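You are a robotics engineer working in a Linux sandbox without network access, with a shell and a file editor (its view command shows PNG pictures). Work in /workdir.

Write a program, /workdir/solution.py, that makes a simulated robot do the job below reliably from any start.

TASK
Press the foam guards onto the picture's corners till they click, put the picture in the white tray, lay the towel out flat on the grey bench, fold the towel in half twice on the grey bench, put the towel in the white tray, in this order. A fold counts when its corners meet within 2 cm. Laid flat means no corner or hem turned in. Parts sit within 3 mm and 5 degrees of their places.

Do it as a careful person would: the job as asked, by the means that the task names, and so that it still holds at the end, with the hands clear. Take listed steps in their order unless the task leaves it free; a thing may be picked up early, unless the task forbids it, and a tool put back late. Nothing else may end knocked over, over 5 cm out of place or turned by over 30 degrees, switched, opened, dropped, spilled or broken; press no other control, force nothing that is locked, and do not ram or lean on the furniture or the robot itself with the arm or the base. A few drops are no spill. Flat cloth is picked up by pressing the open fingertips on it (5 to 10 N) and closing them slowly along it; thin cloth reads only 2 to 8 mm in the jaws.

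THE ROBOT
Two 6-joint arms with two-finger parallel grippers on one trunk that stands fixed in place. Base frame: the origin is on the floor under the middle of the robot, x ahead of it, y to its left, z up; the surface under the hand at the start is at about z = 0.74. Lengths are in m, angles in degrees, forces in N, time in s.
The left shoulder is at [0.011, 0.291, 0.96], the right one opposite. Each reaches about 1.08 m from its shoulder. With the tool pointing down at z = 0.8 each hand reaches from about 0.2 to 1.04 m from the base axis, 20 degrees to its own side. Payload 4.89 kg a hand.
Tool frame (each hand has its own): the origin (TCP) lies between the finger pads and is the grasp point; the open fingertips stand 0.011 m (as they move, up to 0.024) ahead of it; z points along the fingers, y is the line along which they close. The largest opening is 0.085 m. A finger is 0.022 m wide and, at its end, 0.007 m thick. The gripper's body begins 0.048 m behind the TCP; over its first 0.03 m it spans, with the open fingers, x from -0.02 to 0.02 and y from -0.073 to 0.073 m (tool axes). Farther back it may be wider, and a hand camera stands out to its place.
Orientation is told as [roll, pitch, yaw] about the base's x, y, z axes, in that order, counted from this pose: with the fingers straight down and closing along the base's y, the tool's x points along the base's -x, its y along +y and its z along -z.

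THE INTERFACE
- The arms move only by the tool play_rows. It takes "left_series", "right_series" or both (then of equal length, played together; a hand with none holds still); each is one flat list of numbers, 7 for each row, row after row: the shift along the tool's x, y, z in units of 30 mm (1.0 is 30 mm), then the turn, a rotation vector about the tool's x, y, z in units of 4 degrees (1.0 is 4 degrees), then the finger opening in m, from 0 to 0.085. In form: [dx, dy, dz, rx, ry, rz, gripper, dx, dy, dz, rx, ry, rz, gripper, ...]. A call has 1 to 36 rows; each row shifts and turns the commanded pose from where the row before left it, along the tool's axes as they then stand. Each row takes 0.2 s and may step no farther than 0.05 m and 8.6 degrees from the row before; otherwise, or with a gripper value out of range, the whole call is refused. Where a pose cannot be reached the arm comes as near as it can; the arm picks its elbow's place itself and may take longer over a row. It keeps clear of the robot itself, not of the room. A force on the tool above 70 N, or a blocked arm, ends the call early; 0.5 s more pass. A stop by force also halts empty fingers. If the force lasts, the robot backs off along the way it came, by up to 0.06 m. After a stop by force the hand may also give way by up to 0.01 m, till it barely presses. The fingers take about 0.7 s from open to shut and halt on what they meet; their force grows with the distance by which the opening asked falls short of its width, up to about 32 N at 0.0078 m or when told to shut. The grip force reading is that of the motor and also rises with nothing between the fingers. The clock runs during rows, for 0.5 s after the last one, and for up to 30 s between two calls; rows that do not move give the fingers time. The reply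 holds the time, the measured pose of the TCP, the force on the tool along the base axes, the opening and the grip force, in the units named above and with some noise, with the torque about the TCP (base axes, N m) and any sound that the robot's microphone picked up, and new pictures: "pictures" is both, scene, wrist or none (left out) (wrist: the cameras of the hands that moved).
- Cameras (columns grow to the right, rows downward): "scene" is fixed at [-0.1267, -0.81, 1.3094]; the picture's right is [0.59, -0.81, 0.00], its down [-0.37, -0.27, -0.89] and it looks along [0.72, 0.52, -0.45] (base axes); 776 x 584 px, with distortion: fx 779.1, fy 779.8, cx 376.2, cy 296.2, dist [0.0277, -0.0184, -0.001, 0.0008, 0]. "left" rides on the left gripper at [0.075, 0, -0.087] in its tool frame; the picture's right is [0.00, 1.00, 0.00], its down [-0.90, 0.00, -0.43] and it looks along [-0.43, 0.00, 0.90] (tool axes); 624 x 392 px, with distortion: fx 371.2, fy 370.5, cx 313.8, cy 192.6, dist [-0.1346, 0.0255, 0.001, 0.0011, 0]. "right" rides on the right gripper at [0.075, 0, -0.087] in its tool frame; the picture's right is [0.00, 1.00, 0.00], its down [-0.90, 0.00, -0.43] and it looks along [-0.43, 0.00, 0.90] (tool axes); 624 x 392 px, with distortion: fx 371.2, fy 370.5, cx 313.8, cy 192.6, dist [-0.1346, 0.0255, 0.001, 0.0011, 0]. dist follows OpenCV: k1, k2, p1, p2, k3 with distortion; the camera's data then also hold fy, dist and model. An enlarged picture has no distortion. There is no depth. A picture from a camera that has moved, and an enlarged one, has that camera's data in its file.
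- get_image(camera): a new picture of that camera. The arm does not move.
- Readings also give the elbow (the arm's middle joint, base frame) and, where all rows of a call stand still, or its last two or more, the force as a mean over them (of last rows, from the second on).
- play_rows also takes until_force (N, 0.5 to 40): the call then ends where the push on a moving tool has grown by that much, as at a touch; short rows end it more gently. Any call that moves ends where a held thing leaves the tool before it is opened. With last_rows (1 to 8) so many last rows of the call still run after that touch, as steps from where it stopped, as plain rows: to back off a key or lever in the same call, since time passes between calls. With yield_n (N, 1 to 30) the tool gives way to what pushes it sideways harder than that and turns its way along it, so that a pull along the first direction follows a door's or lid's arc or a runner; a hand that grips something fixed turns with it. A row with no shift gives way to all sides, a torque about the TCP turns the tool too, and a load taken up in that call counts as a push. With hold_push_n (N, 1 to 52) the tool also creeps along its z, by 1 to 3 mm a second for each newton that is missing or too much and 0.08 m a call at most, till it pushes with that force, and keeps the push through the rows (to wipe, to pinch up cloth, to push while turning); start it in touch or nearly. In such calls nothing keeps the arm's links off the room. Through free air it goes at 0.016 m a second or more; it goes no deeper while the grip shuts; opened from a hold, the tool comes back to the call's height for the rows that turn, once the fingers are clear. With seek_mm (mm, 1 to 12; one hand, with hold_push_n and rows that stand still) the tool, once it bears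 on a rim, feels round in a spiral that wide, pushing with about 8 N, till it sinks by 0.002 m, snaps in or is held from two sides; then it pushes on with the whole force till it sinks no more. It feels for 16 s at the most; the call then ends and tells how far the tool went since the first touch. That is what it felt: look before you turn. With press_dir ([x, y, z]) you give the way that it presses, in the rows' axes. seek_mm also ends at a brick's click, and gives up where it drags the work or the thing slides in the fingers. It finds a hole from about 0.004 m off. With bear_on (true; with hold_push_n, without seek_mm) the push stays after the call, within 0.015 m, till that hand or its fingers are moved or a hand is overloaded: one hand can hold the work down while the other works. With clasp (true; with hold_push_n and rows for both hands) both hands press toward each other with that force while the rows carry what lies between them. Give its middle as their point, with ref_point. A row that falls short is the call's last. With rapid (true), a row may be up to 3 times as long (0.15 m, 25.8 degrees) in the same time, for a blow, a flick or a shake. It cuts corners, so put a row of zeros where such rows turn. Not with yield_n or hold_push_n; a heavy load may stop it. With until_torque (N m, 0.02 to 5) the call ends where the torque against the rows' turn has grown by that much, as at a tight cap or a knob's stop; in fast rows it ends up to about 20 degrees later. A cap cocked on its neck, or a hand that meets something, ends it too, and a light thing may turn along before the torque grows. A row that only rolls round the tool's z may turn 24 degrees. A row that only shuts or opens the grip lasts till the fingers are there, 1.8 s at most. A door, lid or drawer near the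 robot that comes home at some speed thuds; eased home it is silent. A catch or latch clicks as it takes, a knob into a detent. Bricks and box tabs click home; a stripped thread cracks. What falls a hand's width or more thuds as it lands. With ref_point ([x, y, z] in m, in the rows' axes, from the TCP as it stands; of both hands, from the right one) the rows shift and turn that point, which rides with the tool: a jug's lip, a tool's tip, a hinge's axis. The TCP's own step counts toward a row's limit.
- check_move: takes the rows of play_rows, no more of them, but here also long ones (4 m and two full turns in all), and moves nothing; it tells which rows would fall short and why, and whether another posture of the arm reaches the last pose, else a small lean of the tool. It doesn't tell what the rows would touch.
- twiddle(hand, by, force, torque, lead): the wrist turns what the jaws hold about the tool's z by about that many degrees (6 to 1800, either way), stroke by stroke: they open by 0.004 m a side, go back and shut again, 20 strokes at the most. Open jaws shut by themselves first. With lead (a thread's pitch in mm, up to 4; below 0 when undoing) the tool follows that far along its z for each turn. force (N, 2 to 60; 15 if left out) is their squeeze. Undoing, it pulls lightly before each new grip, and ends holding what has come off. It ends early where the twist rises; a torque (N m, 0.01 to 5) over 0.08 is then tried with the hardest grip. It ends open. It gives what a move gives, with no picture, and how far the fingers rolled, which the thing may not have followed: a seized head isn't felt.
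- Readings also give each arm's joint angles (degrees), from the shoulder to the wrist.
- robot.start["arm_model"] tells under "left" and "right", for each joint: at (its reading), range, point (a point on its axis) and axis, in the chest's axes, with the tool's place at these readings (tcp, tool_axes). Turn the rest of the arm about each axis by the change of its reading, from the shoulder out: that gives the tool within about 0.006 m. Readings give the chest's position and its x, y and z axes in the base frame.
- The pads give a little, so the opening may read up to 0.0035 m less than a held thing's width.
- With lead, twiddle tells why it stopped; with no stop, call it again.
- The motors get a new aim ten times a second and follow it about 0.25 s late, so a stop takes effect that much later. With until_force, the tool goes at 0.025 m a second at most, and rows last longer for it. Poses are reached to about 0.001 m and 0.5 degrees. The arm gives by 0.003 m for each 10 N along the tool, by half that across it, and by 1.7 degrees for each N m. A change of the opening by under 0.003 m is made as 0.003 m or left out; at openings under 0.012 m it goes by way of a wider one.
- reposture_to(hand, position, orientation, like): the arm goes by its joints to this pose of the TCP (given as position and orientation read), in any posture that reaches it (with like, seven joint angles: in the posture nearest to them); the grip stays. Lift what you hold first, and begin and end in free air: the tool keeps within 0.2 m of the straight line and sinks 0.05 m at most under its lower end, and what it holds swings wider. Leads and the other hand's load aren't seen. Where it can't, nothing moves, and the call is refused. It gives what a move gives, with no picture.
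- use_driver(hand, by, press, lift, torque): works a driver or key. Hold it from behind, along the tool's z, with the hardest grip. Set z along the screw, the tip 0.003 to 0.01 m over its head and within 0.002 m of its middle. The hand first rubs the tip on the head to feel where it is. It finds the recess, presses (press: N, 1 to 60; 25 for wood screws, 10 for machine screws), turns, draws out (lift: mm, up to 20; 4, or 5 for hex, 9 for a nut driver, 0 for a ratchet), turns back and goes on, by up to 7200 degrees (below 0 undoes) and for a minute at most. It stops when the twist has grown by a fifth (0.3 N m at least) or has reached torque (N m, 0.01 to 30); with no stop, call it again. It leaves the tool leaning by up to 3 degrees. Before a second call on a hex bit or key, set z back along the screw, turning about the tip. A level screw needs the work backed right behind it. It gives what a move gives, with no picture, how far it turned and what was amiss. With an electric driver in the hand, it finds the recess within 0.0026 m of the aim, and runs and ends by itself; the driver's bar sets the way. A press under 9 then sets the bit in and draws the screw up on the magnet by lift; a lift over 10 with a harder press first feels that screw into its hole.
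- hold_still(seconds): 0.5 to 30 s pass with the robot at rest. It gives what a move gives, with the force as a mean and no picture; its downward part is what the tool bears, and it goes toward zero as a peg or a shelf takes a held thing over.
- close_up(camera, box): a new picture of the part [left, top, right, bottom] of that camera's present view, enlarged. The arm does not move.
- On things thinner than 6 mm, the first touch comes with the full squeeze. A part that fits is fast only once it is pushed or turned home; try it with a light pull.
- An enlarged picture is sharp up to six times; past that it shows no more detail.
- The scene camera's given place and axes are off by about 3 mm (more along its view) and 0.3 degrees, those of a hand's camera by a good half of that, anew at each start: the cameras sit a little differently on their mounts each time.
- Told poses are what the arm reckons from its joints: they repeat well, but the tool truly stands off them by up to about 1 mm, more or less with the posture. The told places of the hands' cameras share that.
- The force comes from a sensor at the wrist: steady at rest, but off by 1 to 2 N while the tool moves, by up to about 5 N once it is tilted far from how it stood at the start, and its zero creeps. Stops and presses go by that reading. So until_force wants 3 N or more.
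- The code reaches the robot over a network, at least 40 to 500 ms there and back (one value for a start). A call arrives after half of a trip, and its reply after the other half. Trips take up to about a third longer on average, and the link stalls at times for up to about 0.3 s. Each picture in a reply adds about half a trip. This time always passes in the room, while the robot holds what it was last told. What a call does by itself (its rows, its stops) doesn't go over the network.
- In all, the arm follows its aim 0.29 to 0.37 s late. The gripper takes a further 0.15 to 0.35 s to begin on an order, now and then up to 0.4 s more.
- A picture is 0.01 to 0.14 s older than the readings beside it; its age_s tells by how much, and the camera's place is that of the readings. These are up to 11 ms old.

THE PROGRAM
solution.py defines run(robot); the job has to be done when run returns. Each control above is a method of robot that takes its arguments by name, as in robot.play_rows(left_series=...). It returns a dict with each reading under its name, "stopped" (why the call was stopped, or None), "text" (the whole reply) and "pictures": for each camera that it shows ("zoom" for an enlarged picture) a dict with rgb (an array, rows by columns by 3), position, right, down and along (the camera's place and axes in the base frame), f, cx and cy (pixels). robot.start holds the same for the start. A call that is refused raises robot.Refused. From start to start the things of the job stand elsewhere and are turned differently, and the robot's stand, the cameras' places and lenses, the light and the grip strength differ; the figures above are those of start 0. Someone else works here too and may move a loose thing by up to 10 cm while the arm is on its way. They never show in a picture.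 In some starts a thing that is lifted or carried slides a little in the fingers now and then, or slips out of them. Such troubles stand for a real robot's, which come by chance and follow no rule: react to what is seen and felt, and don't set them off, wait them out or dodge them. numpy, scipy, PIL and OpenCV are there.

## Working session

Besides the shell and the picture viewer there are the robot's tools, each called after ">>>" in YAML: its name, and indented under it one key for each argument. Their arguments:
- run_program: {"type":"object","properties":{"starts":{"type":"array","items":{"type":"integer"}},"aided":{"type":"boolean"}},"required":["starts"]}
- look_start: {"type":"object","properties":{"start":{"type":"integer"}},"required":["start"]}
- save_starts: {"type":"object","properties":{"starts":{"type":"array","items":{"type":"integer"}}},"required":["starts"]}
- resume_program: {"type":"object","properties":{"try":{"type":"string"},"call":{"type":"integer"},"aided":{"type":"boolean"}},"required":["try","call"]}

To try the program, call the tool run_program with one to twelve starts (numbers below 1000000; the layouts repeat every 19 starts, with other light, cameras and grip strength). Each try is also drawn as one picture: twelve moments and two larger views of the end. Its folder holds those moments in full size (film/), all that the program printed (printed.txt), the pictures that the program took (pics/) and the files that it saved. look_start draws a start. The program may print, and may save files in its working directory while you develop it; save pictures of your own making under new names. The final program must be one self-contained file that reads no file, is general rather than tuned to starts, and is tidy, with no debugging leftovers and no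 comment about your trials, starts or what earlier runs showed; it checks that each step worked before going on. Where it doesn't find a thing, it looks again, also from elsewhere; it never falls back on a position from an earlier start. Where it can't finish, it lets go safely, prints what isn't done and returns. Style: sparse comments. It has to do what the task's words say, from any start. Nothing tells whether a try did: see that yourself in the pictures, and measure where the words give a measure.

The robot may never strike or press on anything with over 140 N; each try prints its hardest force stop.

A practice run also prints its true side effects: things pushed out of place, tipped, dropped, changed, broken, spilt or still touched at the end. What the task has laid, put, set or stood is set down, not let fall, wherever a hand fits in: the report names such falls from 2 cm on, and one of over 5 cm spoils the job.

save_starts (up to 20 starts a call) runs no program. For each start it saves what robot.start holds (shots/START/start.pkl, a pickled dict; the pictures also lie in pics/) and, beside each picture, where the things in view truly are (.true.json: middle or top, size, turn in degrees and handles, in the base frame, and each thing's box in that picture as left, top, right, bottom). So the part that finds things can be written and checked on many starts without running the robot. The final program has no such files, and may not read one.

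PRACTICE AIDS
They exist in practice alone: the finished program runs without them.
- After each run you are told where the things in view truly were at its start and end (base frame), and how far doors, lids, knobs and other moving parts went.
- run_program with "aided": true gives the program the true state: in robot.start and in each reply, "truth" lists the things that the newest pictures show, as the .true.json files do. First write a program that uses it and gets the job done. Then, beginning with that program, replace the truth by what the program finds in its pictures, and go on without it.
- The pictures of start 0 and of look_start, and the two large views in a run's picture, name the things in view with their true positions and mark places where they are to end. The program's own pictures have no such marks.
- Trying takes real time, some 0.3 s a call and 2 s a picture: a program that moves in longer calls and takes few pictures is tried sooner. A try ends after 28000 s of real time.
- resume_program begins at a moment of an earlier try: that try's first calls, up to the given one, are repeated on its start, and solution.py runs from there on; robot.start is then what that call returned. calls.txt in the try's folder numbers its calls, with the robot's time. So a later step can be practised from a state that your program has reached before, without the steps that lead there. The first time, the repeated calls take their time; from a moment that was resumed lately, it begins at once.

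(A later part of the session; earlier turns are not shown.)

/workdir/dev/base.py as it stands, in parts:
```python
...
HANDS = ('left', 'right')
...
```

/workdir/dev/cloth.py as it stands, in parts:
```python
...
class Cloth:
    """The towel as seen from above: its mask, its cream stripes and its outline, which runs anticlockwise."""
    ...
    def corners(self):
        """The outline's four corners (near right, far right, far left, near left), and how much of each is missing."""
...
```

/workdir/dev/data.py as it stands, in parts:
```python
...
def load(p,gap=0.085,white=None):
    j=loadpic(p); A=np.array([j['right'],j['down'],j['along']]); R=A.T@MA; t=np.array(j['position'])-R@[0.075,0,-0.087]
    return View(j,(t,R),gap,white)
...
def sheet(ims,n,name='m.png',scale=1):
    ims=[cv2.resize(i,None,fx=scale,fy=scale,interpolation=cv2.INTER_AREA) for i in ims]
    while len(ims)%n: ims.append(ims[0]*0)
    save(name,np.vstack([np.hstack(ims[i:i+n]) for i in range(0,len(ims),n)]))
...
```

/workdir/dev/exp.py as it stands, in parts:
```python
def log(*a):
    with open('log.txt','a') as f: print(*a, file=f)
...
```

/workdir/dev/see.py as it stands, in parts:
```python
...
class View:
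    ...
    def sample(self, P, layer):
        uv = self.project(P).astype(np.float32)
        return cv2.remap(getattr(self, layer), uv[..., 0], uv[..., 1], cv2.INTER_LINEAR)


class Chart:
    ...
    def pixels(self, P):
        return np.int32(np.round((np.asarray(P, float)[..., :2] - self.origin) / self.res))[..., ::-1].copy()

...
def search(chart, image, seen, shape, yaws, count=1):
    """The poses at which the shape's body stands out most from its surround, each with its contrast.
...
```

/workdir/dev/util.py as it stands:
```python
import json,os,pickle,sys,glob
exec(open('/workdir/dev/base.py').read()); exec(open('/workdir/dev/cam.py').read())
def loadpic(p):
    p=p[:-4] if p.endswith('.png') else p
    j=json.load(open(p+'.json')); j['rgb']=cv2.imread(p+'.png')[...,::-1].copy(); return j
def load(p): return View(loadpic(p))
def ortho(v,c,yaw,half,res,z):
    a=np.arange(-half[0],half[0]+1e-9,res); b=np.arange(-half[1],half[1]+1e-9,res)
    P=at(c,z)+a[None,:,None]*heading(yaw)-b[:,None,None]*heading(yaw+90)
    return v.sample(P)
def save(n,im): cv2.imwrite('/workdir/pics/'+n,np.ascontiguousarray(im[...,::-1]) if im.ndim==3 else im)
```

```bash
cd /workdir; cat dev/exp.py dev/lab.py dev/e14.py
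```

```text
def log(*a):
    with open('log.txt','a') as f: print(*a, file=f)
def notes(r):
    return ' | '.join(l for l in r['text'].split('\n') if not l.startswith(('left_','right_','chest','t:','left joints','right joints')))[:260]
def brief(r, *hs):
    return f"t {r['t']} " + ' '.join(f"{h[0]} {r[h+'_position']} {r[h+'_orientation']} F {r[h+'_force']} gap {r[h+'_finger_gap']} gf {r[h+'_finger_force']}" for h in hs) + ' ' + notes(r)
def thing(r, name):
    return [t for t in r['truth'] if t['name']==name]
KEYS=[0.7138,0.4931,0.6388,0.261,-0.0556,0.2544,0.2633,0.2784,-0.1009,0.8288,-0.0365,1.0026]
def variant(robot):
    return int(np.argmin(np.abs(np.array(KEYS)-robot.start['pictures']['scene']['position'][0])))
def tw(r):
    t = thing(r,'towel')
    return (t[0]['own_corners'], t[0]['lies_open'], t[0]['top_z']) if t else None
TIP=0.0235
def tipat(p,R,g=None): return (np.asarray(p,float)-TIP*R[:,2], R, g)
def tilt(R,d,a):
    # lean so that the fingers point toward d
    return turn(np.cross(d,UP),a)@R
def pinch(g, spots, w=0.04, push=7, pics='none'):
    g.go({h:tipat(at(p,0.82),R,w) for h,(p,R) in spots.items()}, {h:tipat(at(p,0.757),R,w) for h,(p,R) in spots.items()})
    for h,(p,R) in spots.items():
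        r = g.move(h,(g.pos[h]-0.03*UP,), until_force=4); log(' touch',brief(r,h)[:110])
    ws=list(np.arange(w-0.006,0.011,-0.006))+[0.0]
    r = g.go(*[{h:(None,None,x) for h in spots} for x in ws], hold_push_n=push, pictures=pics); log(' pinch',brief(r,*spots))
    return r
def flat_lab(g, robot, v):
    C = np.array(thing(robot.start,'towel')[0]['own_corners'])
    m = np.array(thing(robot.start,'towel')[0]['centre'])
    e = unit(at(C[2]-C[3],0)); n = np.cross(e, UP)
    if n@(m-C[2])<0: n=-n
    R = down(wrap(bearing(e)-90,180))
    pinch(g,{'left':(C[2]-e*0.022+n*0.010,R),'right':(C[3]+e*0.022+n*0.010,R)})
    cy=-0.27; S={'left':1,'right':-1}; X=np.array([1.,0,0])
    def P(x,z,w,a=0,gr=None,**k): return {**{h:tipat([x,cy+S[h]*w/2,z],tilt(down(0),X,a),gr) for h in HANDS},**k}
    g.go({h:(at(g.pos[h],0.95),) for h in HANDS}, P(0.55,1.17,0.18))
    r=g.go(P(0.55,1.17,0.27), until_force=3); log('taut',brief(r,*HANDS))
    w=g.pos['left'][1]-g.pos['right'][1]-0.003
    r=g.go(P(0.80,1.17,w,45,step=0.03),dict(P(0.80,1.17,w,45),rows=4),P(0.42,0.79,w,0,step=0.025),P(0.375,0.752,w,0,step=0.02),P(0.375,0.752,w,0,0.04,rows=3),P(0.365,0.85,w,0,0.04),pictures='scene')
    log('laid',brief(r,*HANDS),tw(r))
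    return r
def top(g,c,z=1.1):
    r=g.go({'left':(np.array([0.5,0.15,1.05]),down(0),0.085),'right':(np.array([c[0],c[1],z]),down(0,20),0.085)},pictures='both'); return r
YC=-0.08
def tipw(w): return 0.011+0.05715*(math.sqrt(1-((w/2-0.0049)/0.05715)**2)-0.753)
def flat2(g,robot):
    C = np.array(thing(robot.start,'towel')[0]['own_corners']); m = np.array(thing(robot.start,'towel')[0]['centre'])
    e = unit(at(C[2]-C[3],0)); n = np.cross(e, UP)
    if n@(m-C[2])<0: n=-n
    R = down(wrap(bearing(e)-90,180))
    pinch(g,{'left':(C[2]-e*0.022+n*0.010,R),'right':(C[3]+e*0.022+n*0.010,R)})
    def P(x,z,w,a=0,gr=None,**k): return {**{h:tipat([x,YC+SIDE[h]*w/2,z],tilt(down(0),X,a),gr) for h in HANDS},**k}
    g.go({h:(at(g.pos[h],0.95),) for h in HANDS}, P(0.6,1.17,0.18))
    r=g.go(P(0.6,1.17,0.27), until_force=3); log('taut',brief(r,*HANDS))
    w=g.pos['left'][1]-g.pos['right'][1]-0.003
    r=g.go(P(0.92,1.17,w,45,step=0.03),dict(P(0.92,1.17,w,45),rows=4),P(0.47,0.79,w,0,step=0.025),P(0.41,0.752,w,0,step=0.02),P(0.41,0.752,w,0,0.04,rows=3),P(0.40,0.85,w,0,0.04))
def prelude(g,robot):
    B=thing(robot.start,'picture')[0]; p=np.array(B['centre'])-0.056*heading(B['yaw']+90); R=down(wrap(B['yaw'],180))
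    g.move('left',(at(p,0.85),R,0.034),(at(p,0.80),)); r=g.move('left',(at(p,0.775),),until_force=4)
    g.move('left',(g.pos['left']+0.002*UP,),(None,None,0.0))
    g.go({'left':(g.pos['left']+0.24*Y-0.001*UP,)},step=0.025)
    g.move('left',(None,None,0.034),(at(g.pos['left'],0.95),))
    flat2(g,robot)
def corners(r): return np.array(tw(r)[0])
def mm(v): return (np.asarray(v)[...,:2]*1000).round().astype(int).tolist()
def spread(C): return 'SPREAD %.0f'%(1000*max(apart(a,b) for a in C for b in C)),mm(C-C.mean(0))
def tip(g,h): return g.pos[h]+TIP*g.rot[h][:,2]
def edge_pinch(g,spots,dep,w,push,tl,still,top,via=0.82):
    dep/=1000; w/=1000; Rs={h:tilt(R,-n,tl) for h,(p,n,R) in spots.items()}; t=math.radians(tl)
    c={h:n*math.cos(t)-UP*math.sin(t) for h,(p,n,R) in spots.items()}
    def P(z): return {h:(at(p-n*dep,z)+c[h]*w/2-tipw(w)*Rs[h][:,2],Rs[h],w) for h,(p,n,R) in spots.items()}
    g.go(P(via),P(top+0.002)|{'step':0.03})
    ws=list(np.arange(w-0.004,0.0115,-0.004)); p0=dict(g.pos); legs=[{h:() for h in spots}|{'rows':5}]
    for x,x0 in zip(ws+[0.0,0.0],[w]+ws+[0.006]): legs.append({h:(p0[h]-c[h]*(w-x0)/2*still,None,x) for h in spots})
    r=g.go(*legs,hold_push_n=push); log(' pinch',[(r[h+'_finger_gap'],r[h+'_force'][2],mm(tip(g,h)),round(tip(g,h)[2],4)) for h in spots],r['stopped'])
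def carry_over(g,goal,d,H,zend,rt=0,opening=0.03):
    s={h:tip(g,h) for h in goal}; R0=dict(g.rot)
    def P(t,z,**k): return {h:tipat(at(s[h]+(goal[h]-s[h])*t,z),tilt(R0[h],d,-rt*t)) for h in goal}|k
    z0=0.748; L=apart(*[(s[h],goal[h]) for h in goal][0])
    r=g.go(P(0.03/L,z0+0.04),P(0.38,z0+H),P(0.62,z0+H*0.95),P(1-0.025/L,zend+0.03),P(1,zend,step=0.012),step=0.022)
    log(' held',[(r[h+'_finger_gap'],r[h+'_force'][2],mm(tip(g,h))) for h in goal],r['stopped'])
    g.go({h:(g.pos[h]+0.006*d,None,opening) for h in goal}|{'rows':3},{h:(g.pos[h]+0.035*UP+0.012*d,) for h in goal}|{'step':0.012},{h:(at(g.pos[h]+0.012*d,0.9),None,OPEN) for h in goal},pictures='wrist')
    return g.last
def scoop(g,spots,dep,m,push,tl,layers,via=0.82,pictures='none'):
    t=math.radians(tl); dep/=1000; w=(dep+m/1000)/math.cos(t); Rs={h:tilt(R,-n,tl) for h,(p,n,R) in spots.items()}
    def zI(x): return 0.74+max(0.002*layers,(x+0.007)*math.sin(t))
    def P(h,x,z):
        p,n,_=spots[h]; return at(p-n*dep,z)+(n*math.cos(t)-UP*math.sin(t))*x/2-tipw(x)*Rs[h][:,2]
    z0=max(zI(w)+0.004,0.74+0.0055*layers+0.002)
    g.go({h:(P(h,w,via),Rs[h],w) for h in spots},{h:(P(h,w,z0),) for h in spots}|{'step':0.03})
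    ws=list(np.linspace(w,0.012,int((w-0.012)/0.004)+1)[1:]); legs=[{h:() for h in spots}|{'rows':6}]
    for x,x0 in zip(ws+[0.0,0.0],[w]+ws+[0.002*layers+0.002]): legs.append({h:(P(h,x0,zI(x0)+z0-zI(w)),None,x) for h in spots})
    r=g.go(*legs,hold_push_n=push,pictures=pictures); log(' scoop',(dep,m,push,tl),[(r[h+'_finger_gap'],r[h+'_force'][2],float(round(tip(g,h)[2],4))) for h in spots],r['stopped'] or '')
def flat3(g,robot,sweep):
    C = np.array(thing(robot.start,'towel')[0]['own_corners']); m = np.array(thing(robot.start,'towel')[0]['centre'])
    e = unit(at(C[2]-C[3],0)); n = np.cross(e, UP)
    if n@(m-C[2])<0: n=-n
    R = down(wrap(bearing(e)-90,180))
    pinch(g,{'left':(C[2]-e*0.022+n*0.010,R),'right':(C[3]+e*0.022+n*0.010,R)})
    def P(x,z,w,a=0,gr=None,**k): return {**{h:tipat([x,YC+SIDE[h]*w/2,z],tilt(down(0),X,a),gr) for h in HANDS},**k}
    g.go({h:(at(g.pos[h],0.95),) for h in HANDS}, P(0.6,1.17,0.18))
    r=g.go(P(0.6,1.17,0.27), until_force=3)
    w=g.pos['left'][1]-g.pos['right'][1]-0.003; log('taut',round(w,3))
    g.go(P(0.92,1.17,w,45,step=0.03),dict(P(0.92,1.17,w,45),rows=4),P(0.47,0.79,w,0,step=0.025),P(0.41,0.750,w,0,step=0.02))
    if sweep==1:
        g.go(P(0.41,0.750,w+0.02,0,0.03,rows=3),P(0.41,0.746,w+0.04,0,0.03),P(0.41,0.746,0.33,0,0.03,step=0.01))
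    elif sweep==2:
        g.go(P(0.41,0.750,w+0.03,0,0.04,rows=3),P(0.41,0.744,w+0.04,0,0.04),P(0.41,0.744,0.36,0,0.04,step=0.01))
    elif sweep==3:
        g.go(P(0.41,0.77,w,0),P(0.41,0.77,w+0.05,0,0.05,rows=3))
    else: g.go(P(0.41,0.752,w,0,0.04,rows=3))
    g.go({h:(at(g.pos[h],0.85),) for h in HANDS})
def prelude3(g,robot,sweep):
    B=thing(robot.start,'picture')[0]; p=np.array(B['centre'])-0.056*heading(B['yaw']+90); R=down(wrap(B['yaw'],180))
    g.move('left',(at(p,0.85),R,0.034),(at(p,0.80),)); r=g.move('left',(at(p,0.775),),until_force=4)
    g.move('left',(g.pos['left']+0.002*UP,),(None,None,0.0))
    g.go({'left':(g.pos['left']+0.24*Y-0.001*UP,)},step=0.025)
    g.move('left',(None,None,0.034),(at(g.pos['left'],0.95),))
    flat3(g,robot,sweep)
V=[((d,12,8,t),r,(hd,12,7,ht),yo) for (d,t,r),(hd,ht,yo) in zip([(d,t,r) for d in (30,36,44) for t in (4,11) for r in (0,30)],
   [(42,27,.028),(48,27,.04),(48,33,.028),(42,33,.04),(48,27,.028),(42,27,.04),(42,33,.028),(48,33,.04),(48,27,.04),(42,33,.028),(42,27,.028),(48,33,.04)])]
def run(robot):
    g = Rig(robot); v=variant(robot); Q,rt,H,yo=V[v]; sweep=1; P=(37,10,7,2); log('V',v,V[v]); rng=np.random.default_rng(v); N=lambda:at(rng.normal(0,0.001,2),0)
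    prelude3(g,robot,sweep)
    r=g.go({'left':(np.array([0.62,YC+0.14,1.0]),down(-90),OPEN),'right':(np.array([0.62,YC-0.14,1.0]),down(90),OPEN)},pictures='wrist'); C=corners(r); log('FLAT',mm(C),tw(r)[1:],'hem %.0f'%(1000*apart(C[2],C[3])))
    for trial in (P,):
        e=unit(at(C[1]-C[0],0)); n=np.cross(e,UP); f=unit(at(C[2]-C[3],0)); d=np.cross(UP,f); y=bearing(n); b=0.02
        scoop(g,{'left':(C[1]-e*b+N(),n,down(y-90)),'right':(C[0]+e*b+N(),n,down(y+90))},*trial,1); s={h:tip(g,h) for h in HANDS}
        if trial is P: break
        r=g.go({h:(g.pos[h]+0.05*UP-0.01*n,) for h in HANDS},step=0.02,pictures='wrist'); D=corners(r); log(' TRY',trial,[(r[h+'_finger_gap'],((D[i]-tip(g,h))*1000).round().tolist()) for h,i in (('left',1),('right',0))])
        g.go({h:tipat(at(s[h],0.752),g.rot[h]) for h in HANDS},step=0.02)
        r=g.go({h:(g.pos[h]+0.012*n,None,0.04) for h in HANDS}|{'rows':3},{h:(g.pos[h]+0.02*n+0.04*UP,) for h in HANDS},{h:(at(g.pos[h],0.87),None,OPEN) for h in HANDS},pictures='wrist'); C=corners(r)
    over=P[0]/1000-0.001
    r=carry_over(g,{'left':C[2]-f*(b+0.013)-d*over,'right':C[3]+f*b-d*(over-0.006)},d,0.125,0.755)
    D=corners(r); log('FOLD1',tw(r)[1:],'ERR',mm(D[1]-D[2]),mm(D[0]-D[3]),'STILL',mm(D[2:]-C[2:])); C=D
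    if apart(C[1],C[2])>0.05 or apart(C[0],C[3])>0.05: return
    u=unit(at(C[2]-C[3],0)); e=np.cross(u,UP); y=bearing(e); Rs={'left':tilt(down(y),e,9),'right':tilt(down(y),-e,9)}
    g.go({'left':(np.array([0.42,0.12,0.92]),Rs['left']),'right':(np.array([0.62,-0.18,0.92]),Rs['right'])})
    A=C[2]+u*max(0,(C[1]-C[2])@u); b={'left':0.02+max(0,(C[1]-C[2])@e),'right':0.178}
    scoop(g,{h:(A+e*b[h]+N(),u,Rs[h]) for h in HANDS},*Q,2,0.84,'wrist'); log(' after',mm(corners(g.last)[[0,3]]-C[[0,3]]))
    r=carry_over(g,{h:C[3]+e*b[h]+u*(Q[0]/1000-0.018) for h in HANDS},-u,0.09,0.764,Q[3]+rt)
    D=corners(r); log('FOLD2',tw(r)[1:],*spread(D),'REL3',mm(D-D[3]),'STILL',mm(D[[0,3]]-C[[0,3]])); C=D
    if max(apart(a,b) for a in C for b in C)>0.06: return
    g.move('left',(np.array([0.45,0.25,1.0]),down(0)))
    for k in range(2):
        h='right'; p=at([C[:,0].min(),C[:,1].mean()+yo],0); g.move(h,(at(p,0.93),down(90)))
        scoop(g,{h:(p,-X,down(90))},*H,4); s=tip(g,h); R=g.rot[h]
        def T(x,z): return tipat(at(s+X*x,z),R)
        g.move(h,T(0.015,0.79),T(0.14,0.93),T(0.17,1.0),step=0.025)
        g.move(h,(g.pos[h]-0.15*Y,),(g.pos[h],),(),(),step=0.03,pictures='wrist')
        g.move(h,T(0.19,0.95),T(0.15,0.90),T(0.03,0.79),T(0.0,0.764),step=0.02)
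        r=g.move(h,(g.pos[h]-0.01*X,None,0.04),(),(),(g.pos[h]-0.02*X+0.04*UP,),(at(g.pos[h]+0.05*X,0.93),down(90),OPEN),step=0.03,pictures='wrist')
        D=corners(r); log('MOVED',tw(r)[1:],spread(D)[0],'CHANGE',mm((D-D.mean(0))-(C-C.mean(0))),mm(D.mean(0)-C.mean(0))); C=D
        if max(apart(a,b) for a in C for b in C)>0.06: return
```

```bash
cd /workdir; cat dev/e8.py dev/e15.py dev/fake.py; cat /tmp/t.py; cat dev/e13.py; ls runs | sed 's/_start.*//' | uniq -c
```

```text
def tip(w): return 0.011+0.05715*(math.sqrt(1-((w/2-0.0049)/0.05715)**2)-0.753)
V=[ # kind, seek, offsets (mm along guard x,y) for the four guards
 (48,0,[(0,0),(1,0),(0,1),(-1,-1)]),(48,0,[(2,0),(0,2),(-2,0),(0,-2)]),(48,1,[(0,0),(1,0),(0,1),(-1,-1)]),(48,1,[(2,0),(0,2),(-2,0),(0,-2)]),
 (48,1,[(2,2),(-2,-2),(3,0),(0,-3)]),(48,0,[(0,0)]*4),
 (29,0,[(0,0),(1,0),(0,1),(-1,-1)]),(29,0,[(2,0),(0,2),(-2,0),(0,-2)]),(29,1,[(0,0),(1,0),(0,1),(-1,-1)]),(29,1,[(2,0),(0,2),(-2,0),(0,-2)]),
 (29,1,[(2,2),(-2,-2),(3,0),(0,-3)]),(29,0,[(0,0)]*4)]
def run(robot):
    g=Rig(robot); v=variant(robot); kind,seek,offs=V[v]; log('V',v,V[v]); h='left'
    G=thing(robot.start,'corner guard'); P=thing(robot.start,'picture')[0]; log(P,G)
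    pc=np.array(P['centre']); py=P['yaw']
    g.go({'right':(np.array([0.45,-0.55,1.05]),)})
    for k in range(4):
        gc=np.array(G[k]['centre']); gy=G[k]['yaw']
        ty=py+90*k; a,b=heading(ty),heading(ty+90); ha,hb=(0.085,0.065) if k%2==0 else (0.065,0.085)
        tc=pc-a*(ha-0.0185)-b*(hb-0.0185)
        best=min(range(4),key=lambda j:max(abs(wrap(gy+90*j+30)),abs(wrap(ty+90*j+30))))
        y0,y1=wrap(gy+90*best+30)-30,wrap(ty+90*best+30)-30
        if kind==48: o=(-0.005,0) if best%2==0 else (0,-0.005); zt=0.766
        else: o=(0.018,-0.0095) if best%2==0 else (-0.0095,0.018); zt=0.759
        w=kind/1000; z=zt+tip(w)
        p0=at(gc+heading(gy)*o[0]+heading(gy+90)*o[1],z)
        p1=at(tc+a*(o[0]+offs[k][0]/1000)+b*(o[1]+offs[k][1]/1000),z+0.02)
        ym=(y0+bearing(-g.rot[h][:,0]))/2
        r=g.move(h,(at(p0,0.88),down(ym),w+0.014),(at(p0,0.86),down(y0)),(None,),pictures='wrist')
        r=g.move(h,(p0+0.02*UP,),(p0,),(None,),(None,None,0.0)); log(k,'grip',brief(r,h))
        r=g.move(h,(at(p0,0.84),),(at((p0+p1)/2,0.85),down((y0+y1)/2)),(at(p1,0.84),down(y1)),(p1+0.015*UP,),(p1+0.004*UP,),(None,),pictures='wrist'); log(' over',brief(r,h),thing(r,'corner guard')[:4],'want',tc.round(4),ty)
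        r=g.go({h:(p1-0.012*UP,)},step=0.003,until_force=5); log(' touch %.1f'%((r['left_position'][2]-p1[2])*1000),brief(r,h))
        if seek:
            r=g.go({h:(),'rows':3},hold_push_n=25,seek_mm=4,pictures='wrist')
        else:
            r=g.go({h:(),'rows':8},hold_push_n=25,pictures='wrist')
        log(' push',((np.array(r['left_position'])-p1)*1000).round(1),brief(r,h),r['text'].split('\n')[0][:600])
        r=g.move(h,(None,None,w+0.012),(at(g.pos[h],0.85),),(None,None,0.0),pictures='wrist')
        def err(r):
            t=min(thing(r,'corner guard'),key=lambda t:np.linalg.norm(np.array(t['centre'])[:2]-tc[:2]))
            return ((np.array(t['centre'])-tc)*1000).round(1),wrap(t['yaw']-ty),t['tilt'],t['foot_top_z']
        log(' ERR1',err(r))
        q=at(tc-(a+b)*0.005,0.795+0.0245)
        g.move(h,(at(q,0.84),),(q,))
        r=g.go({h:(q-0.02*UP,)},step=0.004,until_force=5); log(' touch2',brief(r,h))
        r=g.go({h:(),'rows':6},hold_push_n=35); log(' press',brief(r,h))
        r=g.move(h,(at(g.pos[h],0.87),),(None,None,0.06),pictures='wrist'); log(' ERR2',err(r))
    r=g.move(h,(at(pc,0.93),down(0,25),0.085),(None,),pictures='both')
    log(thing(r,'picture'))
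import json
def rect(c,yaw,a,b): return np.array([at(c,0)+i*a/2*heading(yaw)+j*b/2*heading(yaw+90) for i,j in((1,1),(-1,1),(-1,-1),(1,-1))])
def eye(p,z,yaw=0,pitch=25):
    R=down(yaw,pitch); return (at(p,z)-R@np.array([0.075,0,-0.087]),R,OPEN)
def keep(r,tag):
    with open('truth.jsonl','a') as f: f.write(json.dumps({'tag':tag,'t':r['t'],'truth':r['truth']})+'\n')
SEEN={}
def one(r,n,k='centre'):
    for t in r['truth']:
        SEEN[t['name'],'centre' if 'centre' in t else 'top']=t
        if t['name']=='white tray' and 'top' in t: SEEN['white tray','centre']=dict(t,centre=t['top'])
        if t['name']=='picture': SEEN['picture board','centre']=dict(t,centre=np.array(t['centre'])-0.078*heading(t['yaw']+90))
    return SEEN[n,k]
def run(robot):
    g=Rig(robot); one(robot.start,'picture')
    r=g.go({'left':eye([0.50,0.15],1.30),'right':eye([0.50,-0.42],1.30)},pictures='both'); keep(r,'survey'); log(brief(r,*HANDS))
    B,P,T,bench=one(r,'picture board'),one(r,'picture'),one(r,'white tray'),one(r,'grey bench','top'); W=one(r,'towel'); x0=bench['top'][0]-0.4
    xn=max(0.40,x0+0.035); yc=max(rect(T['centre'],T['yaw'],0.23,0.29)[:,1].max()+0.20,-0.15,0.29-math.sqrt(0.89**2-(xn+0.34)**2))
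    dy=max(0,yc+0.20-rect(B['centre'],B['yaw'],0.22,0.34)[:,1].min()); pc=np.array(P['centre']); n=heading(P['yaw']+90)
    dx=0
    while min(apart(pc+k*0.056*n+[dx,dy,0],[0.06,-0.42]) for k in(1,-1))>0.87 and B['centre'][0]+dx>x0+0.09: dx-=0.01
    log('lane',round(xn,3),round(yc,3),'shift',round(dx,3),round(dy,3))
    r=g.go({'left':eye(pc,1.02),'right':eye([T['centre'][0],T['centre'][1]],1.15)},pictures='wrist'); keep(r,'close')
    G0=[t['centre'] for t in thing(r,'corner guard')]
    p=pc-0.056*n; R=down(wrap(P['yaw'],180))
    g.move('left',(at(p,0.86),R,0.034),(at(p,0.80),)); r=g.move('left',(at(p,0.775),),until_force=4); log(brief(r,'left'))
    r=g.move('left',(g.pos['left']+0.002*UP,),(None,None,0.0)); log(brief(r,'left'))
    r=g.move('left',(g.pos['left']+dy*Y-0.001*UP,),(g.pos['left']+dy*Y+dx*X-0.001*UP,),step=0.02); log(brief(r,'left'))
    g.move('left',(None,None,0.034),(at(g.pos['left'],0.90),))
    r=g.go({'left':eye(np.array(B['centre'])+[dx,dy,0],1.12),'right':eye(np.array(W['centre'])+[0,-0.02,0],1.15)},pictures='both'); keep(r,'pulled'); log(brief(r,*HANDS))
    B1=one(r,'picture board'); log('board',mm(np.array(B1['centre'])-B['centre']-[dx,dy,0]),B1['yaw']-B['yaw'],[(t['foot_top_z'][0],t['tilt']) for t in thing(r,'corner guard')],tw(r))
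    C=np.array(one(r,'towel')['own_corners'])
    g.move('right',eye([0.4,-0.5],1.15))
    r=g.move('left',eye(C[2],0.98),pictures='wrist'); keep(r,'c2')
    g.move('left',eye([0.45,0.3],1.15))
    r=g.move('right',eye(C[3],0.98),pictures='wrist'); keep(r,'c3')
# dry run against a kinematic stand-in for the robot
import pickle,sys,numpy as np,importlib.util,os,json
os.chdir('/tmp')
spec=importlib.util.spec_from_file_location('sol','/workdir/solution.py'); S=importlib.util.module_from_spec(spec); spec.loader.exec_module(S)
from scipy.spatial.transform import Rotation as Rot
class Fake:
    def __init__(s,n,towels):
        s.start=pickle.load(open(f'/workdir/shots/{n}/start.pkl','rb')); T=[]
        for f in('scene','left','right'): T+=json.load(open(f'/workdir/shots/{n}/pics/000_{f}.true.json'))['things']
        s.start['truth']=T; s.st=dict(s.start); s.t=0; s.towels=list(towels); s.n=0
        s.p={h:np.array(s.start[h+'_position']) for h in S.HANDS}; s.R={h:S.down(*s.start[h+'_orientation'][::-1]) for h in S.HANDS}
    def play_rows(s,pictures='none',**k):
        s.n+=1; rows={h:np.reshape(k[h+'_series'],(-1,7)) for h in S.HANDS if h+'_series' in k}; bad=set()
        for i in range(len(next(iter(rows.values())))):
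            L={}
            for h in S.HANDS:
                if h in rows:
                    r=rows[h][i]; assert np.linalg.norm(r[:3])*.03<=.05 and np.linalg.norm(r[3:6])*4<=8.6,(r)
                    s.p[h]=s.p[h]+s.R[h]@r[:3]*.03; s.R[h]=s.R[h]@Rot.from_rotvec(r[3:6]*4,degrees=True).as_matrix()
                    if 'until_force' in k: s.p[h][2]=max(s.p[h][2],0.766)
                sp,roll,L[h]=S.arm_shape(h,s.p[h][None],s.R[h][None])
                if sp[0]<0: bad.add(h+' reach')
                if abs(roll[0])>175: bad.add(h+' roll')
                if min(S.capsule_gap(a,b)[0] for a in L[h][:2] for b in L[h][4:])<0.07: bad.add(h+' own')
            if min(S.capsule_gap(a,b)[0] for a in L['left'] for b in L['right'])<0.0: bad.add('arms')
            s.t+=0.2
        s.t+=0.5
        if bad: print('  call',s.n,bad,s.p['left'].round(2),s.p['right'].round(2))
        o=dict(s.st,t=round(s.t,1),stopped=None,text='')
        for h in S.HANDS:
            o[h+'_position']=s.p[h].round(4).tolist(); o[h+'_orientation']=Rot.from_matrix(s.R[h]@S.HOME).as_euler('xyz',degrees=True).round(1).tolist()
        if pictures=='wrist' and len(rows)==2 and s.towels: o['truth']=[dict(name='towel',own_corners=s.towels.pop(0),lies_open=1,top_z=0)]
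        return o
exec(open('/workdir/dev/fake.py').read())
z=0.743
flat=[[0.82,-0.23,z],[0.82,0.07,z],[0.40,0.07,z],[0.40,-0.23,z]]
f1=[[0.40,-0.24,z],[0.40,0.06,z],[0.40,0.07,z],[0.40,-0.23,z]]; f2=[[0.40,-0.23,z]]*4
for v in range(12):
    S.variant=lambda r:v; print(v)
    q=[flat,f1,f1,f2,f2,f2]; S.corners=lambda r:np.array(q.pop(0)); S.tw=lambda r:(0,0,0)
    f=Fake(9,[]); S.run(f); print('  t',round(f.t))
P1,P2,P3,P4,P5,P6=(30,10,7,0),(35,10,7,0),(35,10,7,4),(42,10,7,0),(42,10,7,4),(50,-10,7,0)
Q1,Q2,Q3=(35,12,8,8),(35,12,8,13),(42,12,8,10)
H1,H2,H3=(42,12,7,22),(42,12,7,28),(35,12,7,26)
V=[(0,P6,P1,Q1,H1),(1,P5,P2,Q2,H2),(2,P4,P3,Q3,H3),(3,P3,P4,Q1,H2),(0,P2,P5,Q2,H3),(1,P1,P6,Q3,H1),
   (2,P6,P1,Q2,H1),(3,P5,P2,Q3,H2),(0,P4,P3,Q1,H3),(1,P3,P4,Q2,H2),(2,P2,P5,Q3,H3),(3,P1,P6,Q1,H1)]
def run(robot):
    g = Rig(robot); v=variant(robot); sweep,P0,P,Q,H=V[v]; log('V',v,V[v]); rng=np.random.default_rng(v); N=lambda:at(rng.normal(0,0.001,2),0)
    prelude3(g,robot,sweep)
    r=g.go({'left':(np.array([0.62,YC+0.14,1.0]),down(-90),OPEN),'right':(np.array([0.62,YC-0.14,1.0]),down(90),OPEN)},pictures='wrist'); C=corners(r); log('FLAT',mm(C),tw(r)[1:],'hem %.0f'%(1000*apart(C[2],C[3])))
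    for trial in (P0,P):
        e=unit(at(C[1]-C[0],0)); n=np.cross(e,UP); f=unit(at(C[2]-C[3],0)); d=np.cross(UP,f); y=bearing(n); b=0.02
        scoop(g,{'left':(C[1]-e*b+N(),n,down(y-90)),'right':(C[0]+e*b+N(),n,down(y+90))},*trial,1); s={h:tip(g,h) for h in HANDS}
        if trial is P: break
        r=g.go({h:(g.pos[h]+0.05*UP-0.01*n,) for h in HANDS},step=0.02,pictures='wrist'); D=corners(r); log(' TRY',trial,[(r[h+'_finger_gap'],((D[i]-tip(g,h))*1000).round().tolist()) for h,i in (('left',1),('right',0))])
        g.go({h:tipat(at(s[h],0.752),g.rot[h]) for h in HANDS},step=0.02)
        r=g.go({h:(g.pos[h]+0.012*n,None,0.04) for h in HANDS}|{'rows':3},{h:(g.pos[h]+0.02*n+0.04*UP,) for h in HANDS},{h:(at(g.pos[h],0.87),None,OPEN) for h in HANDS},pictures='wrist'); C=corners(r)
    over=P[0]/1000-0.001
    r=carry_over(g,{'left':C[2]-f*(b+0.010)-d*over,'right':C[3]+f*b-d*over},d,0.125,0.755)
    D=corners(r); log('FOLD1',tw(r)[1:],'ERR',mm(D[1]-D[2]),mm(D[0]-D[3]),'STILL',mm(D[2:]-C[2:])); C=D
    if apart(C[1],C[2])>0.05 or apart(C[0],C[3])>0.05: return
    u=unit(at(C[2]-C[3],0)); e=np.cross(u,UP); y=bearing(e); Rs={'left':tilt(down(y),e,9),'right':tilt(down(y),-e,9)}
    g.go({'left':(np.array([0.42,0.12,0.92]),Rs['left']),'right':(np.array([0.62,-0.18,0.92]),Rs['right'])})
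    A=C[2]+u*max(0,(C[1]-C[2])@u); b={'left':0.02+max(0,(C[1]-C[2])@e),'right':0.178}
    scoop(g,{h:(A+e*b[h]+N(),u,Rs[h]) for h in HANDS},*Q,2,0.84)
    r=carry_over(g,{h:C[3]+e*b[h]+u*(Q[0]/1000-0.012) for h in HANDS},-u,0.09,0.764,Q[3])
    D=corners(r); log('FOLD2',tw(r)[1:],*spread(D),'REL3',mm(D-D[3]),'STILL',mm(D[[0,3]]-C[[0,3]])); C=D
    if max(apart(a,b) for a in C for b in C)>0.06: return
    g.move('left',(np.array([0.45,0.25,1.0]),down(0)))
    for k in range(2):
        h='right'; p=at([C[:,0].min(),C[:,1].mean()+(0.04,0.06)[(k+v)%2]],0); g.move(h,(at(p,0.93),down(90)))
        scoop(g,{h:(p,-X,down(90))},*H,4); s=tip(g,h); R=g.rot[h]
        def T(x,z): return tipat(at(s+X*x,z),R)
        g.move(h,T(0.015,0.79),T(0.14,0.93),T(0.17,1.0),step=0.025)
        g.move(h,(g.pos[h]-0.15*Y,),(g.pos[h],),(),(),step=0.03,pictures='wrist')
        g.move(h,T(0.19,0.95),T(0.15,0.90),T(0.03,0.79),T(0.0,0.764),step=0.02)
        r=g.move(h,(g.pos[h]-0.01*X,None,0.04),(),(),(g.pos[h]-0.02*X+0.04*UP,),(at(g.pos[h]+0.05*X,0.93),down(90),OPEN),step=0.03,pictures='wrist')
        D=corners(r); log('MOVED',(k+v)%2,tw(r)[1:],spread(D)[0],'CHANGE',mm((D-D.mean(0))-(C-C.mean(0))),mm(D.mean(0)-C.mean(0))); C=D
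        if max(apart(a,b) for a in C for b in C)>0.06: return
      1 002
      1 003
      3 004
     12 005
     12 006
      3 007
     12 008
     12 009
     12 010
     12 011
     12 012
     12 013
      1 014
      1 015
     12 016
     12 017
     12 018
     12 019
```

View /workdir/start0/pics/000_scene.png

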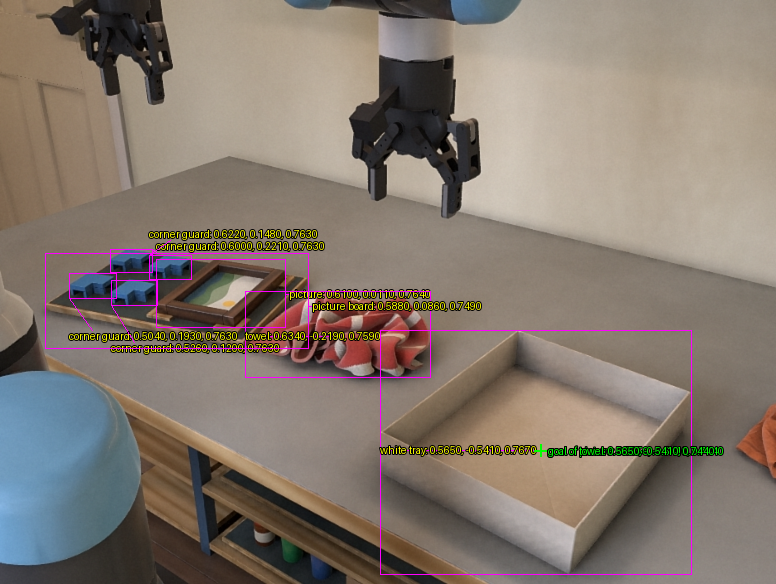

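```bash
cd /workdir; cat > /tmp/e.py <<'E'
exec(open('/workdir/dev/data.py').read())
import re
ims=[]
for s in (9,85,104,142,161,28):
    C=np.array(eval(re.search(r'FLAT (\[\[.*?\]\])',open(f'runs/017_start{s}/log.txt').read()).group(1)))/1000
    V=[load(sorted(glob.glob(f'runs/017_start{s}/pics/*_{h}.png'))[1]) for h in HANDS]; c=Cloth(V,C.mean(0),(0.27,0.2),0.745); K,miss=c.corners()
    im=np.maximum(*[v.sample(c.chart.P,'rgb')*(v.sample(c.chart.P,'free')>0.99)[...,None] for v in V]).astype(np.uint8).copy()
    cv2.polylines(im,[c.chart.pixels(c.outline)],True,(0,255,0),1)
    for p in C: cv2.circle(im,tuple(c.chart.pixels(p).tolist()),2,(0,255,255),-1)
    for p in K: cv2.circle(im,tuple(c.chart.pixels(p).tolist()),3,(0,0,255),1)
    ims.append(im)
sheet(ims,3,scale=1.5)
E
python3 /tmp/e.py; cat dev/layouts.py | head -30
```

```text
exec(open('/workdir/dev/util.py').read())
def truth(s):
    T=[]
    for f in ('scene','left','right'):
        T+=json.load(open(f'/workdir/shots/{s}/pics/000_{f}.true.json'))['things']
    g=lambda n,k:[t for t in T if t['name']==n and k in t][0]
    gs={tuple(t['centre']):t for t in T if t['name']=='corner guard'}
    return dict(pic=g('picture','centre'),tray=g('white tray','centre'),board=g('picture board','centre'),bench=g('grey bench','top'),towel=g('towel','centre'),guards=list(gs.values()))
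def rect(c,yaw,a,b):
    return np.array([at(c,0)+i*a/2*heading(yaw)+j*b/2*heading(yaw+90) for i,j in((1,1),(-1,1),(-1,-1),(1,-1))])[:,:2]
if __name__=='__main__':
    ims=[]
    for s in range(19):
        t=truth(s); K=250; im=np.full((270,380,3),255,np.uint8)
        px=lambda P:np.int32(np.c_[(0.6-np.atleast_2d(P)[:,1])*K,(1.2-np.atleast_2d(P)[:,0])*K])
        cv2.fillPoly(im,[px(rect(t['bench']['top'],0,0.8,1.58))],(210,210,210))
        cv2.fillPoly(im,[px(rect(t['board']['centre'],t['board']['yaw'],0.22,0.34))],(40,90,40))
        cv2.fillPoly(im,[px(rect(t['pic']['centre'],t['pic']['yaw'],0.17,0.13))],(40,70,140))
        cv2.fillPoly(im,[px(rect(t['tray']['centre'],t['tray']['yaw'],0.23,0.29))],(150,220,240))
        cv2.fillPoly(im,[px(np.array(t['towel']['corners'])[:,:2])],(60,60,230))
        for y in (0.42,-0.42): cv2.circle(im,tuple(px([0.06,y])[0].tolist()),int(0.92*K),(255,0,0),1)
        cv2.polylines(im,[px(rect([1.03,0.37],0,0.30,0.42))],True,(0,0,0),1)
        cv2.putText(im,str(s),(4,260),0,0.7,(0,0,0),2); ims.append(im)
    ims.append(np.full_like(im,255))
    cv2.imwrite('/workdir/pics/m.png',np.vstack([np.hstack(ims[i:i+5]) for i in range(0,20,5)]))
```

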